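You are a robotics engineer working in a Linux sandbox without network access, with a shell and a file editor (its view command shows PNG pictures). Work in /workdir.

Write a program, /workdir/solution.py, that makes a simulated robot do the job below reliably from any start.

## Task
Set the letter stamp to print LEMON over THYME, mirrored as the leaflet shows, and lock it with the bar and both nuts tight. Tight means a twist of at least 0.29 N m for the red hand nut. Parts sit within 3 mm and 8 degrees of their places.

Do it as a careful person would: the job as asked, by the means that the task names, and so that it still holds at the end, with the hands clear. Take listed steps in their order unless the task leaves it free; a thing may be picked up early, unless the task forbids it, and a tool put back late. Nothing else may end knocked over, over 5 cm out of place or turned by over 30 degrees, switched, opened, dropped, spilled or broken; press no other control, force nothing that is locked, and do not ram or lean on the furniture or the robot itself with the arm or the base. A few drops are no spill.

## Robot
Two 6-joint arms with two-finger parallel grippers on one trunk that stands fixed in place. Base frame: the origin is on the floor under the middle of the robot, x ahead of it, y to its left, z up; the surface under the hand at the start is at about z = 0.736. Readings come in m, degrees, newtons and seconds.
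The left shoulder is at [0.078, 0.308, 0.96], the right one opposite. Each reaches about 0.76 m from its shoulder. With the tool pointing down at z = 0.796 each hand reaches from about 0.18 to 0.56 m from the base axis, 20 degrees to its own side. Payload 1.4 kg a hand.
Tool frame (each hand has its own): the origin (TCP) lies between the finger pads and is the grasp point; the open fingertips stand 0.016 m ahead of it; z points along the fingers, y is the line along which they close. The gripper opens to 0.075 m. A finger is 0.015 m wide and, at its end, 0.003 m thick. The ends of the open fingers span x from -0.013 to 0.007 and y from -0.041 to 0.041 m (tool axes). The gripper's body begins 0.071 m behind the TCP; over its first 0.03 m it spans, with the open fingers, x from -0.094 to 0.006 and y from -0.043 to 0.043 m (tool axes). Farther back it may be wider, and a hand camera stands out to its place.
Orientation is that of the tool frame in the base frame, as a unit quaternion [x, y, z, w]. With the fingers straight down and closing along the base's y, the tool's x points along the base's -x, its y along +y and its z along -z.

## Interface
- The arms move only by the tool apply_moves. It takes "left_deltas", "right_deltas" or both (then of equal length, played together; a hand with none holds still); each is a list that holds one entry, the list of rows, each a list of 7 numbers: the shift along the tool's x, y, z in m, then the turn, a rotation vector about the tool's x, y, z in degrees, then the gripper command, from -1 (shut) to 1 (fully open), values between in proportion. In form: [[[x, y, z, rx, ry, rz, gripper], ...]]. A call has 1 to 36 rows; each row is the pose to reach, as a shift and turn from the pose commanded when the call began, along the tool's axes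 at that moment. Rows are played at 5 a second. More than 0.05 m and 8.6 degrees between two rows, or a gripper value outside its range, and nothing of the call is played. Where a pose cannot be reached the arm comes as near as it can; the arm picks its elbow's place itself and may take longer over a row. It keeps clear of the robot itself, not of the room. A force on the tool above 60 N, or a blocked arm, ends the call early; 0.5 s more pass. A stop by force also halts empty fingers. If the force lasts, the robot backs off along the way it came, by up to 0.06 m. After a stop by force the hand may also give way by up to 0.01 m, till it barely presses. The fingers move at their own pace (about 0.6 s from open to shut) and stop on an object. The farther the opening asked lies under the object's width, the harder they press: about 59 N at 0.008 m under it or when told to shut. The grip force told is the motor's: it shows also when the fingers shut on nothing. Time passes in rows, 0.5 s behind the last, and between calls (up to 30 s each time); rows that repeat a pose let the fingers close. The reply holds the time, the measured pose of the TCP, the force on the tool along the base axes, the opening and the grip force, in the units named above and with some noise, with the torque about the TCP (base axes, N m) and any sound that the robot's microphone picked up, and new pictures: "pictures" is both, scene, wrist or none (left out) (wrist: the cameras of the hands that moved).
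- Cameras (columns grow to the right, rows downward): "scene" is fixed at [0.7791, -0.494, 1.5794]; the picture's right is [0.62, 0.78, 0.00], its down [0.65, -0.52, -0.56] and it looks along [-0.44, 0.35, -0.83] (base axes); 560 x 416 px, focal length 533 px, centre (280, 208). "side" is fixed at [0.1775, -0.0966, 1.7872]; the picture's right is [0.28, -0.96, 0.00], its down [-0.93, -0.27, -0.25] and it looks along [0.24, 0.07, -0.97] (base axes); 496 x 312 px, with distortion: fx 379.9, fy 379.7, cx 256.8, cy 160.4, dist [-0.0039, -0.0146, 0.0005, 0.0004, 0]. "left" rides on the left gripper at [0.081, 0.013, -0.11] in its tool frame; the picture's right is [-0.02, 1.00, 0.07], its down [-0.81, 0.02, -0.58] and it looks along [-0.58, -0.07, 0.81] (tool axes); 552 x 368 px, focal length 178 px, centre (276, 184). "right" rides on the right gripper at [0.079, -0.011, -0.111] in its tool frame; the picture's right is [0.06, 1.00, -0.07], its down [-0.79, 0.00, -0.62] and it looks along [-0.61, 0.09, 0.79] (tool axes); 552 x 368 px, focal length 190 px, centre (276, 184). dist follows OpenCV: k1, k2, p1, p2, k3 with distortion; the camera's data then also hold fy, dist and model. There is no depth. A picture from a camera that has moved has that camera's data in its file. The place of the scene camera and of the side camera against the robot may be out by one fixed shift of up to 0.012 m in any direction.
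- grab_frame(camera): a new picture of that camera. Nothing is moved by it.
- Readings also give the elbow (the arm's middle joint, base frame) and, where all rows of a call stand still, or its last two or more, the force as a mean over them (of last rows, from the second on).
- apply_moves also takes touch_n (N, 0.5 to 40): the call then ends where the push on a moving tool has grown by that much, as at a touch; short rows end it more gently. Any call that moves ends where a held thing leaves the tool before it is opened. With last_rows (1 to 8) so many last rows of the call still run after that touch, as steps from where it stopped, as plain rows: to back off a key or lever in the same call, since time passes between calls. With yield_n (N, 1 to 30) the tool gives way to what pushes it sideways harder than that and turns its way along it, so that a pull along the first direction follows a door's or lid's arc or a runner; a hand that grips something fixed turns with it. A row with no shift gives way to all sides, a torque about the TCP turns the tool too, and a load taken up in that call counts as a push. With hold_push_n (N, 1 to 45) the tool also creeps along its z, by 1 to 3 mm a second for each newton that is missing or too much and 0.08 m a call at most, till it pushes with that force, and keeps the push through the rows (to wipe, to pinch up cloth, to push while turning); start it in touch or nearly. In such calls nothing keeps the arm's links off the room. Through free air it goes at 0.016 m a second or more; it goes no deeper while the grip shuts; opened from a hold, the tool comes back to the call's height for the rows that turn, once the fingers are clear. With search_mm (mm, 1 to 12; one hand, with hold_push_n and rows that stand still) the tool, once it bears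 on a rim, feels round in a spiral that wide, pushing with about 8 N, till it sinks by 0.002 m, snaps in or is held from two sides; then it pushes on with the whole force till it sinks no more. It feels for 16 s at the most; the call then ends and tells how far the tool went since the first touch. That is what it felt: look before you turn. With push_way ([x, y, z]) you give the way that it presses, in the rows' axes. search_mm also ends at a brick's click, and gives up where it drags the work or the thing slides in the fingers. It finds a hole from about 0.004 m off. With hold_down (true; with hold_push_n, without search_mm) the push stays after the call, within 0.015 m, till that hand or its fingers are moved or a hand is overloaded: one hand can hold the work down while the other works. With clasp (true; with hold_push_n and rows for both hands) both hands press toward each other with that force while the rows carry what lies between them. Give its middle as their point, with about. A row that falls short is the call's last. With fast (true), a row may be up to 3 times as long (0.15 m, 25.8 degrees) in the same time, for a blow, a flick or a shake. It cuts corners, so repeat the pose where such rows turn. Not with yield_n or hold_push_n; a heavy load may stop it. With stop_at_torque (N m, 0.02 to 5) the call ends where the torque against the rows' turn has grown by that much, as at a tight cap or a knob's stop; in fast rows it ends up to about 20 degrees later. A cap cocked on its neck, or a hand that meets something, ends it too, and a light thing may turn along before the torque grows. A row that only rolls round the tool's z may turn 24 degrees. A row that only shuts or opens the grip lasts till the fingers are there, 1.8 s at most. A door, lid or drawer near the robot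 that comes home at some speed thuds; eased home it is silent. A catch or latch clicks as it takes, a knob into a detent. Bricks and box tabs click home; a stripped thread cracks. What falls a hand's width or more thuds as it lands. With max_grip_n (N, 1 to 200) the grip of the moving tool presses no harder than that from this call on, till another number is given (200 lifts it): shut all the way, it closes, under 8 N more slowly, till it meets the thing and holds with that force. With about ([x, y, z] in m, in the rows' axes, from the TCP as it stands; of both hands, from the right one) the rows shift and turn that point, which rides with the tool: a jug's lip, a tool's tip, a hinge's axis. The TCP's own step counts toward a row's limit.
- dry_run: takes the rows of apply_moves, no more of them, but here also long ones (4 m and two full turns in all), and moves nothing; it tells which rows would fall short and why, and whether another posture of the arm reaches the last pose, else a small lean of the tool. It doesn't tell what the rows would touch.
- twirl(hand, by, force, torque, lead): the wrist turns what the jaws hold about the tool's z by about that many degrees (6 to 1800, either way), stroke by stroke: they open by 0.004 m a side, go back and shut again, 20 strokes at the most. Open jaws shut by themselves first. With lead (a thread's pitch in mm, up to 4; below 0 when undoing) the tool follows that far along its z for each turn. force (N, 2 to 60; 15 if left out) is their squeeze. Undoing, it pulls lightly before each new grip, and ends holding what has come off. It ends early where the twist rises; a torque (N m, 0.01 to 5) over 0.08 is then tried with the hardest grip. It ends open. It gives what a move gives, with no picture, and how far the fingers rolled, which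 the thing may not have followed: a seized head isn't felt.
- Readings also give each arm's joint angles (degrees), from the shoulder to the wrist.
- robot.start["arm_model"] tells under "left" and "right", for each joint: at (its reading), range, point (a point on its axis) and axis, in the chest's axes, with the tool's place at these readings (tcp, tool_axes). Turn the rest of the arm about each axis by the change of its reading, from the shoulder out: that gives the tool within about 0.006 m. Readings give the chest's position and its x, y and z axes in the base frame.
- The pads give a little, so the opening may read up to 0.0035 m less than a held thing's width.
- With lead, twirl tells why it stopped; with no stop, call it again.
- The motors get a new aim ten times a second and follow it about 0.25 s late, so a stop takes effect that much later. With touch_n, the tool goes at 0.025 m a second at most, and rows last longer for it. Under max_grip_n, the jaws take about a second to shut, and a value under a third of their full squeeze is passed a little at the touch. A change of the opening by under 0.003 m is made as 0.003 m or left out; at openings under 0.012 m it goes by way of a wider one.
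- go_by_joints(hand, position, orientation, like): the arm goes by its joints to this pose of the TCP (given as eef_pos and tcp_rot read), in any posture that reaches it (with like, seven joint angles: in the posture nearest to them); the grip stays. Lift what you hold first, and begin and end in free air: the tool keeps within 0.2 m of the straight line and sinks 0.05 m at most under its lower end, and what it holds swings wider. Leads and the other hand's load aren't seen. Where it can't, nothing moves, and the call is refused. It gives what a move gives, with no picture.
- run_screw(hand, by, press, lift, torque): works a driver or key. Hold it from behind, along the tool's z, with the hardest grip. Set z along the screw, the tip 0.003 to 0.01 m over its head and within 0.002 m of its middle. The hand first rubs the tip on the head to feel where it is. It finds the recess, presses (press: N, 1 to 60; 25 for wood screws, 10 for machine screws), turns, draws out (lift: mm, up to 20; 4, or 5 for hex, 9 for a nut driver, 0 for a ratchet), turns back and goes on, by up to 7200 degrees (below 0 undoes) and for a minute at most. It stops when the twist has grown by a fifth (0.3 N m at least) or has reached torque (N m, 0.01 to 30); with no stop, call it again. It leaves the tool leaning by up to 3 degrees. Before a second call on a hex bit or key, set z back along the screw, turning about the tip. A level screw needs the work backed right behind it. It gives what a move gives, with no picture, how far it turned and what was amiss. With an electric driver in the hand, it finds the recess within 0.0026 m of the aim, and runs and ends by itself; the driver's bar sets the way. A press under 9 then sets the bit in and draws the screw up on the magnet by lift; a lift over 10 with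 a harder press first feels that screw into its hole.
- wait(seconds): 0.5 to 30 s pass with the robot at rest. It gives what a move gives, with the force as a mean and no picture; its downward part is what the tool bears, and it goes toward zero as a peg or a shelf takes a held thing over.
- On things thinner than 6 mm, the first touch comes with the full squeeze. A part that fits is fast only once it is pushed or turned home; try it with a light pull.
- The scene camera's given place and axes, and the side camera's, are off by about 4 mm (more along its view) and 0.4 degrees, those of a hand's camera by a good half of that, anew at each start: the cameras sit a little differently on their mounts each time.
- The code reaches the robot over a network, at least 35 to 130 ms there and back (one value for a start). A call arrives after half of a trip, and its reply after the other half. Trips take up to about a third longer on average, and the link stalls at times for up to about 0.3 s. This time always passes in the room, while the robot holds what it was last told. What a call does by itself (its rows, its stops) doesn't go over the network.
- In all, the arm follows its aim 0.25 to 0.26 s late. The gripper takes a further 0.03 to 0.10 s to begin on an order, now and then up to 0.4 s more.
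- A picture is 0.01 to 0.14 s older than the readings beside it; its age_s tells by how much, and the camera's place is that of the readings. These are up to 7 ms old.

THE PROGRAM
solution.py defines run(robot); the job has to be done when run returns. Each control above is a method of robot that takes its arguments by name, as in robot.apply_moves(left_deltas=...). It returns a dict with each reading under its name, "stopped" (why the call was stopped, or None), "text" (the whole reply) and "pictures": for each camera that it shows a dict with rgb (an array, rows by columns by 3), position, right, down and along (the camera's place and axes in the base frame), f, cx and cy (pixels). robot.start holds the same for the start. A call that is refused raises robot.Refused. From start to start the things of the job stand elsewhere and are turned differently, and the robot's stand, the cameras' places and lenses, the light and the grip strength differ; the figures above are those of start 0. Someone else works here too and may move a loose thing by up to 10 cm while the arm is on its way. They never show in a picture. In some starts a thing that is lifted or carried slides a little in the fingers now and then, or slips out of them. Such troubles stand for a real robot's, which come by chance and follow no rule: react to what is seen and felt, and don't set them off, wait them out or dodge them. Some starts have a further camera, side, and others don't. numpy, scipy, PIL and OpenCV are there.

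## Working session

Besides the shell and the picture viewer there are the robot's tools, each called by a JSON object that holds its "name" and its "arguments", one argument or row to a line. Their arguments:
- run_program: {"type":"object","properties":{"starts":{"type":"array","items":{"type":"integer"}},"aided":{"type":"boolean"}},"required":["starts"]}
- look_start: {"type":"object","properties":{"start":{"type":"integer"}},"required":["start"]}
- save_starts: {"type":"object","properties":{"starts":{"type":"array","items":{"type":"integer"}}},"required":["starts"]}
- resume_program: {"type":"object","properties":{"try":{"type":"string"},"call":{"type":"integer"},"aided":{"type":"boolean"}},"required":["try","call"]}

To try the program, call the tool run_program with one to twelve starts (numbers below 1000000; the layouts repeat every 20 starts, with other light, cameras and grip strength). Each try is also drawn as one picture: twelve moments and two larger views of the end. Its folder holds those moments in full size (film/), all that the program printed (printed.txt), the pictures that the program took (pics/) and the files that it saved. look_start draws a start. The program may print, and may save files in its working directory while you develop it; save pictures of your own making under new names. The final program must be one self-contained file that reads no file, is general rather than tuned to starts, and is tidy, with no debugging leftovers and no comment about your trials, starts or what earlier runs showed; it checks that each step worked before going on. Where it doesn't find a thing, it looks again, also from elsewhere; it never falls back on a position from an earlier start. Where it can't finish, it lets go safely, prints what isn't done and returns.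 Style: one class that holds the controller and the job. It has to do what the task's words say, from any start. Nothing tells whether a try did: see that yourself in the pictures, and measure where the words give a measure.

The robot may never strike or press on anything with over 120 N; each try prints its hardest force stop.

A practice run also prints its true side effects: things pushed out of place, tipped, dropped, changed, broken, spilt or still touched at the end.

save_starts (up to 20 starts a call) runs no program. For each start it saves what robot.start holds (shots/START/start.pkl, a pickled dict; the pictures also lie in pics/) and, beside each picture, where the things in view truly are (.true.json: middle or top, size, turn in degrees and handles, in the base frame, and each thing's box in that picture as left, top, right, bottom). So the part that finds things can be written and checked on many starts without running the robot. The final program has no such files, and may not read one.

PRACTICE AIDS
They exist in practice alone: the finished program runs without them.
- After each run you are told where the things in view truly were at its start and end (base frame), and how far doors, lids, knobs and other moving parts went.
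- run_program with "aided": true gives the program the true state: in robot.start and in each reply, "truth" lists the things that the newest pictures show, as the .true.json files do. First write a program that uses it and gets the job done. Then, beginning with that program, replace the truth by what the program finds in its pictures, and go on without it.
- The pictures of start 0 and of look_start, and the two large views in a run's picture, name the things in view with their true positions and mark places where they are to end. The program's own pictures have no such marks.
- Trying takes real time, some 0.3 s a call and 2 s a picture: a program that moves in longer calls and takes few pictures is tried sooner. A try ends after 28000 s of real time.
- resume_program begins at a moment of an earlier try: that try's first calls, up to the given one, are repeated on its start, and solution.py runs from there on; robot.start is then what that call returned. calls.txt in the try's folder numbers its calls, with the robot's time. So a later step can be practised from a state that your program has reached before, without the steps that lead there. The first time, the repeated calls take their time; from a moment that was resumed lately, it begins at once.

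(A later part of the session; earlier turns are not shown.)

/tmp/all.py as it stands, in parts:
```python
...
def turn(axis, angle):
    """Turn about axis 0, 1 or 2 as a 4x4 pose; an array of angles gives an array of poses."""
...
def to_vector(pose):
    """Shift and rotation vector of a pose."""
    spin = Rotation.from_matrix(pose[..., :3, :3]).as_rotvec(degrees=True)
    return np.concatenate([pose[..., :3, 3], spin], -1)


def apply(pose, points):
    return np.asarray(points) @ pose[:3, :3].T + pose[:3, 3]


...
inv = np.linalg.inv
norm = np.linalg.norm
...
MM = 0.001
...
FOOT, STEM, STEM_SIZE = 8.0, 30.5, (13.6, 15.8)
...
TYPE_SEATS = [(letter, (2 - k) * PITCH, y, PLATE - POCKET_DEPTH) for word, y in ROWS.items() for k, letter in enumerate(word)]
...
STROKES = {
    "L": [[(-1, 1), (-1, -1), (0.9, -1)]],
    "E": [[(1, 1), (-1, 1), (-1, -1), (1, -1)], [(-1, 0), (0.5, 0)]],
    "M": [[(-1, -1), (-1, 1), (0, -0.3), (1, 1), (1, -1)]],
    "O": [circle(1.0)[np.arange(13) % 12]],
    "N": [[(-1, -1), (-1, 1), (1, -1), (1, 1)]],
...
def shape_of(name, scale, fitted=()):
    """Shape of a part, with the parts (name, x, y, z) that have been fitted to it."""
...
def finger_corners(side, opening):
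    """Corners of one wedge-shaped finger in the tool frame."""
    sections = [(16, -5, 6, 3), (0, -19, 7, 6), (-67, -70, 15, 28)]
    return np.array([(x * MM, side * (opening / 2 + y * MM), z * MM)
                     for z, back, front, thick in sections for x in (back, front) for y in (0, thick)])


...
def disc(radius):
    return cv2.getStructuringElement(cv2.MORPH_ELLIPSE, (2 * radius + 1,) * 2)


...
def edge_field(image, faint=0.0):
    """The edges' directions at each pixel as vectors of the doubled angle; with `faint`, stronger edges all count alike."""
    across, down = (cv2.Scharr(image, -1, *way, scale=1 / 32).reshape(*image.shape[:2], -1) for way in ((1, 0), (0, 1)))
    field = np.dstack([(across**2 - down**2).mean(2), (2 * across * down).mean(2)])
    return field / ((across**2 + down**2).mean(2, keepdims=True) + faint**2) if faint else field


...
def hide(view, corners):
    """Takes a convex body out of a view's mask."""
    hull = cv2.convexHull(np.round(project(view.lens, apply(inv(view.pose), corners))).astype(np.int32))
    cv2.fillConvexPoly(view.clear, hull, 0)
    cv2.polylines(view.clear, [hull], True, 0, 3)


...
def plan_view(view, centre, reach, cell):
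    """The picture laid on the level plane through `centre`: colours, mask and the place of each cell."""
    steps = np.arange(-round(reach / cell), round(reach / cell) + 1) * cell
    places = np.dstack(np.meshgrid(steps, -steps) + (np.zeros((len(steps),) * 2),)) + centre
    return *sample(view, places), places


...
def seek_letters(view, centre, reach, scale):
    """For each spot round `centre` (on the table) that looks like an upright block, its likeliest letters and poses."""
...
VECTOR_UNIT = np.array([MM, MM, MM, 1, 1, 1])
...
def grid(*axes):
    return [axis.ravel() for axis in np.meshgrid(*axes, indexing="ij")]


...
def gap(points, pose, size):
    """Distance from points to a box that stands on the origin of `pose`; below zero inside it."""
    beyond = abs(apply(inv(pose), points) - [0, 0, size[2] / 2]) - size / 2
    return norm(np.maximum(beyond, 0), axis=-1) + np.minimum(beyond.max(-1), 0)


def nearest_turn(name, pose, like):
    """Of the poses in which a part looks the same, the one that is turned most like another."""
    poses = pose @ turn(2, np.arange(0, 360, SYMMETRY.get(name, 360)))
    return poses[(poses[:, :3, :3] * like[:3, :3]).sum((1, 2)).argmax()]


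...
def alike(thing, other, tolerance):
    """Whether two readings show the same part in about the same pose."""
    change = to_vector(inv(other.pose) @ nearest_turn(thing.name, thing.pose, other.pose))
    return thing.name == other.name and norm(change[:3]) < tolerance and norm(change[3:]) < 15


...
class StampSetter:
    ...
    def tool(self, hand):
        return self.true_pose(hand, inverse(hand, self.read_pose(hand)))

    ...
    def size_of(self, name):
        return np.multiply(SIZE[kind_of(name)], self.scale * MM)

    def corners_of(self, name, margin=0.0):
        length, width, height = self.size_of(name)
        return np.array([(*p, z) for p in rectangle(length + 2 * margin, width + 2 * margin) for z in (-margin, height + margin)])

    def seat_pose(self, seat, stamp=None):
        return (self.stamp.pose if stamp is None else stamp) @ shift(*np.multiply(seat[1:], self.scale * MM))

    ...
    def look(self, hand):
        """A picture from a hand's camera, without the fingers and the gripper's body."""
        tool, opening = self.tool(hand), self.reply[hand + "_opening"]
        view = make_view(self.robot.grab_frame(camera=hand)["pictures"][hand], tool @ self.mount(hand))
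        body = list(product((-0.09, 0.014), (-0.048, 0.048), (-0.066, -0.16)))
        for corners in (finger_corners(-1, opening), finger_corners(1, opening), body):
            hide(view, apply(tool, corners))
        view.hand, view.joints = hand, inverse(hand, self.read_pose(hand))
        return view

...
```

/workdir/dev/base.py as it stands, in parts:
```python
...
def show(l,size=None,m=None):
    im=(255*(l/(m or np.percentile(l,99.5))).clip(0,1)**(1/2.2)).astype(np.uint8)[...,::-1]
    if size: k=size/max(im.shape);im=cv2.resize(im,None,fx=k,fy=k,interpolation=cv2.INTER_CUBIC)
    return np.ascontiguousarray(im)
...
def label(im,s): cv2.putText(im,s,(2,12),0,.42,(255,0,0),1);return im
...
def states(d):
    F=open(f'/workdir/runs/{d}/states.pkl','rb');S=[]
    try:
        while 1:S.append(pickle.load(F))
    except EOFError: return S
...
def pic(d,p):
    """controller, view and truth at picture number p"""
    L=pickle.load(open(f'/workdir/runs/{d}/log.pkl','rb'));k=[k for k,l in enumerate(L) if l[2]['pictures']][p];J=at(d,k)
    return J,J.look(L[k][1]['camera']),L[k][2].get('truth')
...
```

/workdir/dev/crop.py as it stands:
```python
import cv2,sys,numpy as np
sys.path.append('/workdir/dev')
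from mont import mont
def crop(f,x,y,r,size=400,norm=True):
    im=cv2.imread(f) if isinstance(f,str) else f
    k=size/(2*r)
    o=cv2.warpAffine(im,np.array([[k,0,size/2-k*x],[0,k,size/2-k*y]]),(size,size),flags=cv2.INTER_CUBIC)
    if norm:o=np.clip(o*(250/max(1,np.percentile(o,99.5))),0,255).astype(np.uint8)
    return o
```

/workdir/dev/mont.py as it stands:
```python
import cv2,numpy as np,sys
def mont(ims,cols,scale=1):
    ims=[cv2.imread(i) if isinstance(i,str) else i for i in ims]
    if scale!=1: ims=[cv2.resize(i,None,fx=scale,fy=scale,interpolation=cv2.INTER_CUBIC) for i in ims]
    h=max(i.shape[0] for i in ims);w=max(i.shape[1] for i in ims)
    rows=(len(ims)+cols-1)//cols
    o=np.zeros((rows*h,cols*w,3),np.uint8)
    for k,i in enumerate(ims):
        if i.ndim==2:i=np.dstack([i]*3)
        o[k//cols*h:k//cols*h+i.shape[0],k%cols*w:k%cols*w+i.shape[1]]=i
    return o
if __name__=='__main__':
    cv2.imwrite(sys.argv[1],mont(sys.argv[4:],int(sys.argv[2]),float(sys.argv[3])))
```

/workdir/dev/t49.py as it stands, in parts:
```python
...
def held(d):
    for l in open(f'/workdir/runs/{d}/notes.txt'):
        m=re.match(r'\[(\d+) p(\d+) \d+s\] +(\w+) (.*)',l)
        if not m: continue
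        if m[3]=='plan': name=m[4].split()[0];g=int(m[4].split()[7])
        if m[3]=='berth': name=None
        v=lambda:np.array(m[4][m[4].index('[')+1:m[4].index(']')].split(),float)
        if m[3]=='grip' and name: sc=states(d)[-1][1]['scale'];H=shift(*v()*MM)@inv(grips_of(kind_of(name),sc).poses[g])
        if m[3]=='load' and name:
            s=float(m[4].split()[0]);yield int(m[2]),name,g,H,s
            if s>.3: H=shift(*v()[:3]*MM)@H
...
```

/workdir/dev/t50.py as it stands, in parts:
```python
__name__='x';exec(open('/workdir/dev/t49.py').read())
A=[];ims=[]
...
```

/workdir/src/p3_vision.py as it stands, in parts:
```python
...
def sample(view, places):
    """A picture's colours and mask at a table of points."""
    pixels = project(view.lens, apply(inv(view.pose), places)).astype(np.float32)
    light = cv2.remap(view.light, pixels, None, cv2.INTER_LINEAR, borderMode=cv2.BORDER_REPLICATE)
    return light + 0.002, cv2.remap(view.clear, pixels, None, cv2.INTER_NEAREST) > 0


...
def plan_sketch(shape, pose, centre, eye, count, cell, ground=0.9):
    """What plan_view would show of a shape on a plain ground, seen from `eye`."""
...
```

View /workdir/dev/a.png

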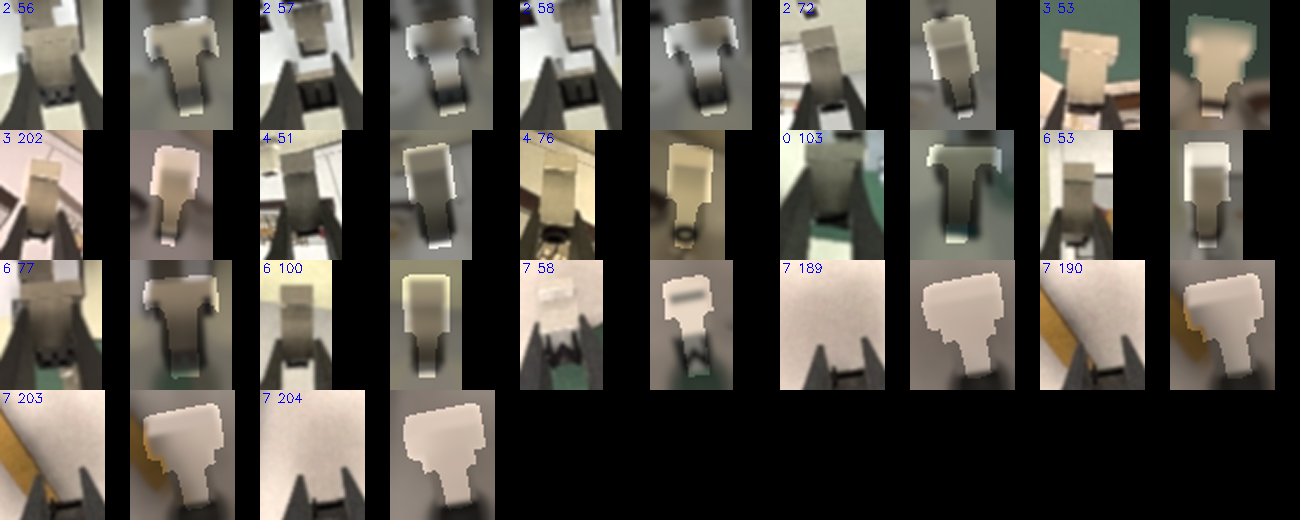

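```bash
cd /workdir; cat > dev/t51.py <<'EOF'
# letters in their seats, in the picture after each fit
exec(open('/workdir/dev/base.py').read())
import re
QUIET=True;E=[]
for d in sys.argv[1:]:
    out=[]
    for l in open(f'/workdir/runs/{d}/notes.txt'):
        m=re.match(r'\[(\d+) p(\d+) \d+s\] +FITTED',l)
        if not m: continue
        J,view,T=pic(d,int(m[2]));S=[s for c,s in states(d) if c>=int(m[1])][0];J.stamp,J.fitted=S['stamp'],S['fitted']
        R=[(i,n,P) for spot in seek_letters(view,J.seat_pose((None,0,0,24))[:3,3],.06,J.scale) for i,(n,P) in enumerate(spot)]
        s=''
        for seat in J.fitted:
            if seat not in TYPE_SEATS: continue
            Q=J.seat_pose(seat);ok=[(i,to_vector(inv(Q)@nearest_turn(n,P,Q))/VECTOR_UNIT) for i,n,P in R if alike(SimpleNamespace(name=n,pose=P),SimpleNamespace(name=seat[0],pose=Q),.005)]
            s+=str(min(i for i,e in ok)) if ok else '-';E+=[e for i,e in ok[:1]]
        out.append(s)
    print(d,*out)
print(np.mean(E,0),np.std(E,0))
EOF
cat > dev/t52.py <<'EOF'
# edges at the resting spots
__name__='x';exec(open('/workdir/dev/t49.py').read())
ims=[]
for d in sys.argv[1:]:
    N=open(f'/workdir/runs/{d}/notes.txt').read();out=[]
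    for p,name,g,H,s in held(d):
        after=N[re.search(rf' p{p} \d+s\] +load',N).end():].split('\n')[1]
        if 'settle' not in after: continue
        J,view,T=pic(d,p);tool=J.tool(view.hand);spot=tool@H;spot[2,3]=J.table;w=J.reply[view.hand+'_opening']
        fingers = np.concatenate([finger_corners(side, w) for side in (-1, 1)])
        for corners in (apply(H, J.corners_of(name, 0.004)), fingers): hide(view, apply(tool, corners))
        light,clear,places=plan_view(view,spot[:3,3],.1,.002)
        e=norm(edge_field(np.log(light+.004)),axis=2)**.5;near=(gap(places,spot,J.size_of(name))<.006)&(cv2.erode(clear.astype(np.uint8),disc(2))>0)
        out.append(f'{p}{name}:{near.sum()}/{np.sort(e[near])[-6:][0] if near.any() else 0:.2f}')
        ims.append(label(show(light*(1+.5*near[...,None]*[0,0,1])*(.4+.6*clear[...,None]),160),f'{d[-1]} {out[-1]}'))
    print(d,*out)
cv2.imwrite('dev/a.png',mont(ims[:48],8))
EOF
python dev/t51.py 032_start{0,1,2,3,4,5,6,7} > /tmp/o1 2>&1 & python dev/t52.py 032_start{0,1,2,3,4,5,6,7} > /tmp/o2 2>&1; wait; cat /tmp/o1 /tmp/o2
```

```text
032_start0 - 0- 10- 10-- 0---2 -----1 0----0- -----0-0 00---0-0-
032_start1 1 -- 1-3 1--- 1--21 1-0--0 0-0-000 000--0-0 --0-00-10 ----2---0- ---------- 000001-0-0 0----0-0-0
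032_start2 1 0- 0-0 0-0- 0-1-1 0-0--1 0---30- 0---10-0 --------2 0-00010000
032_start3 0 00 0-1 000- 00--- -1--00 0-2-0-- 030-010- 000-11022 030-1-120-
032_start4 1 0- 10- 00-- 10000 -----0 0----00 000--020 000--000- 0--0-00000 ---------- -----00---
032_start5 - 0- 00-
032_start6 - 0- -0- ---- 1--20 -----1 0----00 00---000 10---0-0-
032_start7 0 0- 0-0 0-0- 0-0-2
[ 0.01 -0.11  0.02 -0.2   0.06 -0.95] [0.68 0.58 0.22 0.54 0.34 4.18]
032_start0 39L:142/0.07 76N:38/0.06 105Y:201/0.10
032_start1 54M:216/0.06 91O:217/0.06 103N:217/0.04 115T:217/0.06 159nut:241/0.06 311nut:325/0.03
032_start2 39bar:0/0.00 72O:222/0.07 107Y:221/0.03 123M:223/0.04 136E:25/0.05 151bar:0/0.00 160bar:0/0.00 171bar:0/0.00 182bar:0/0.00 191bar:0/0.00 208bar:0/0.00 217bar:0/0.00 228bar:0/0.00 239bar:0/0.00 248bar:0/0.00 257bar:0/0.00 268bar:0/0.00 289bar:0/0.00 298bar:0/0.00
032_start3 53M:213/0.06 66M:213/0.03 174T:153/0.05 187T:213/0.03 203H:215/0.05 214Y:215/0.07 239E:215/0.05 253bar:0/0.00 268bar:0/0.00 280bar:0/0.00 296bar:0/0.00 308bar:0/0.00 323bar:0/0.00 335bar:0/0.00 348bar:0/0.00 363bar:0/0.00
032_start4 39L:241/0.05 51E:235/0.09 65M:241/0.50 77O:237/0.18 110Y:241/0.07 143bar:0/0.00 160bar:0/0.00 172bar:0/0.00 184bar:0/0.00 193bar:0/0.00 205bar:0/0.00 220bar:0/0.00 232bar:0/0.00
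032_start5 46E:219/0.05
032_start6 40bar:0/0.00 45M:215/0.09 54L:232/0.08 67E:239/0.08 101N:231/0.09 116T:237/0.05 128H:154/0.07 140Y:237/0.07
032_start7 39L:217/0.04 58M:161/0.06 84T:217/0.09 97T:219/0.69 190?:207/0.07 204?:205/0.06
```

View /workdir/dev/a.png

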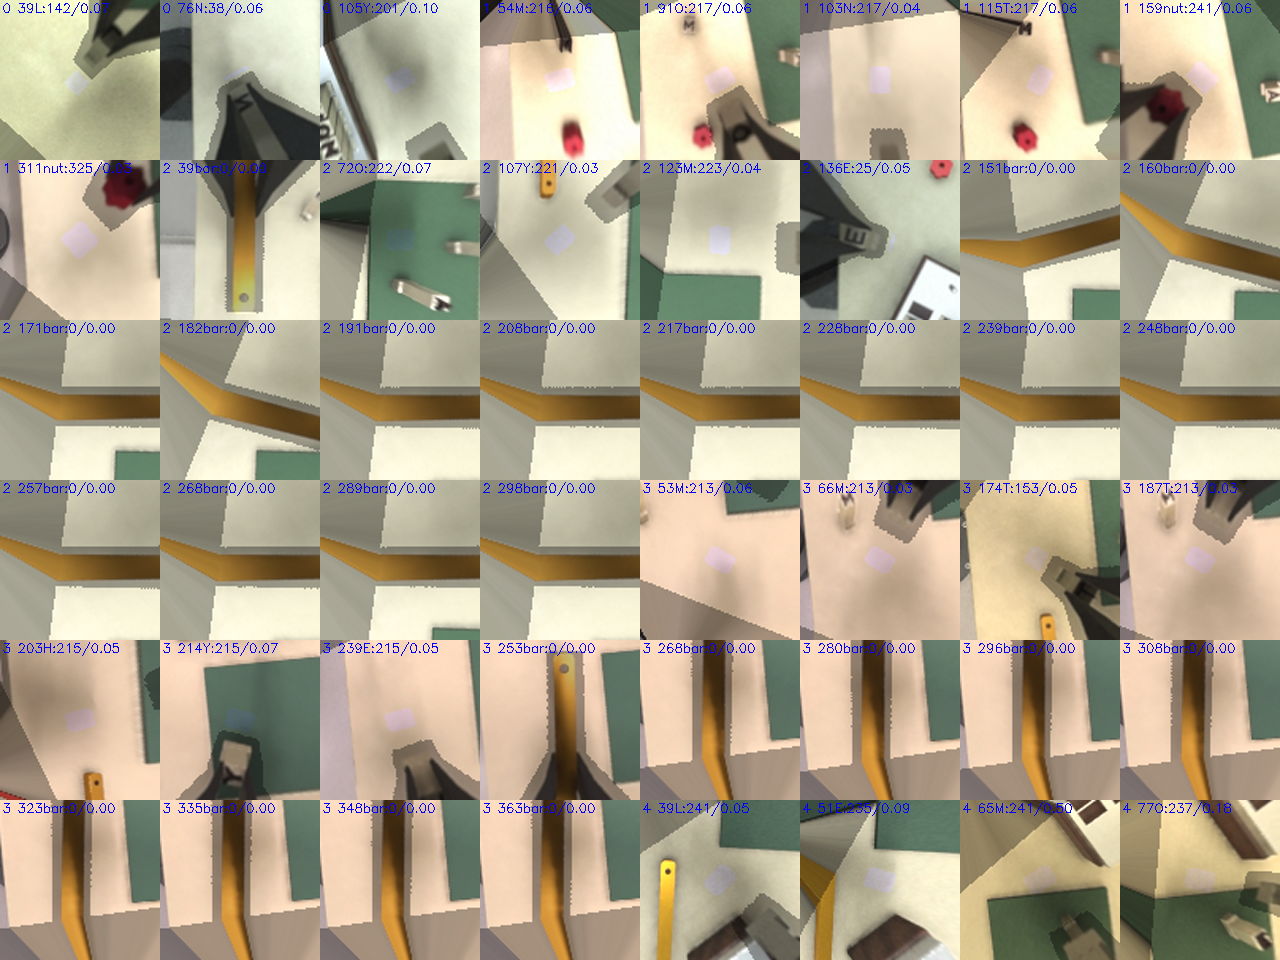

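```bash
cd /workdir; cat >> src/p3_vision.py <<'EOF'


def read_letter(view, pose, scale):
    """How well the top of a block in about that pose matches each letter, upright and upside down; None if it is hidden."""
    y, x = grid(np.arange(10, -11, -1), np.arange(-9, 10))
    light, clear = sample(view, apply(pose, np.stack([x, y, 0 * x + STEM + 1], 1) * scale * MM).reshape(21, 19, 3))
    if not clear[3:-3, 3:-3].all():
        return None
    eye, top = (inv(pose) @ view.pose)[:3, 3] / scale, np.array([0, 0, (STEM + 1) * MM])
    sketches = {(letter, yaw): plan_sketch(shape_of(letter, 1.0), turn(2, yaw), top, eye, 7, MM)[:, 1:-1]
                for letter, yaw in product(STROKES, (0, 180))}
    return {key: cv2.matchTemplate(*(np.sqrt(image.mean(2)) for image in (light, sketch)), cv2.TM_CCOEFF_NORMED).max()
            for key, sketch in sketches.items()}
EOF
cat > dev/t51.py <<'EOF'
# letters in their seats, in the picture after each fit
exec(open('/workdir/dev/base.py').read())
import re
QUIET=True;E=[];F=[];N=[]
for d in sys.argv[1:]:
    out=[]
    for l in open(f'/workdir/runs/{d}/notes.txt'):
        m=re.match(r'\[(\d+) p(\d+) \d+s\] +FITTED',l)
        if not m: continue
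        J,view,T=pic(d,int(m[2]));S=[s for c,s in states(d) if c>=int(m[1])][0];J.stamp,J.fitted=S['stamp'],S['fitted']
        s=''
        for seat in TYPE_SEATS:
            R=read_letter(view,J.seat_pose(seat),J.scale)
            if R is None: s+='.'*(seat in J.fitted);continue
            a,b=R[seat[0],0],max(R.values())
            if seat not in J.fitted: F.append(a-(b-a));continue
            s+='+' if a>.7 and a>b-.03 else f'({a:.2f},{b:.2f})';E.append(a)
            if seat==J.fitted[-1]: N.append(a-(b-a))
        out.append(s)
    print(d,*out)
print(np.percentile(E,[2,5,10,50]),np.percentile(F,[50,90,98,100]),np.sort(N)[:8])
EOF
python dev/t51.py 032_start{0,1,2,3} > /tmp/o1 2>&1 & python dev/t51.py 032_start{4,5,6,7} > /tmp/o2 2>&1; wait; cat /tmp/o1 /tmp/o2
```

```text
032_start0 + +(0.47,0.59) +++ ++++ +(0.31,0.61)+(0.55,0.65)+ .....+ +....++ +(0.56,0.56)...+++ +++..++++
032_start1 + ++ +(0.31,0.54)+ +(0.52,0.65)++ +(0.36,0.57)++(0.73,0.76) +.+(0.62,0.62)(0.67,0.71)+ +(0.70,0.75)++(0.85,0.89)+(0.80,0.87) +++(0.64,0.64)(0.59,0.61)+++ +(0.61,0.76)++(0.82,0.90)+(0.61,0.81)++ ++++(0.81,0.87)+(0.61,0.78)+++ .......... +++++++++. +(0.67,0.67)...+++++
032_start2 + +(0.04,0.58) +(-0.23,0.73)+ +(0.01,0.64)++ +(0.30,0.57)+++ +.++++ +(-0.05,0.76)..+++ +(-0.28,0.64)...+++ +(0.08,0.72)++(0.77,0.85)(0.79,0.88)(0.80,0.86)++ +(0.01,0.59)++++++++
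032_start3 + ++ +(0.61,0.69)+ ++++ +++(0.65,0.67)+ .+++++ +(0.64,0.64)++++(0.81,0.89) +(0.62,0.63)++++++ +(0.73,0.77)+++++++ +(0.62,0.75)++(0.82,0.86)(0.82,0.90)(0.77,0.83)+++
[0.01 0.37 0.62 0.84] [0.19 0.51 0.63 0.76] [-0.51  0.34  0.69  0.7   0.7   0.7   0.73  0.73]
032_start4 + ++ +++ ++++ +++++ +...++ +....++ ++...+++ +++..++++ ++++.+++++ .......... .....++...
032_start5 + +(0.65,0.65) +(0.62,0.62)+
032_start6 + +(0.54,0.66) +(0.65,0.65)+ +(0.36,0.56)+(0.58,0.63) +(0.65,0.65)+++ .....+ +....++ +(0.64,0.64)...+++ +++..++++
032_start7 + ++ +(0.66,0.66)+ ++++ ++++(0.76,0.79)
[0.58 0.64 0.72 0.86] [0.21 0.5  0.64 0.78] [0.43 0.53 0.65 0.72 0.73 0.76 0.78 0.8 ]
```

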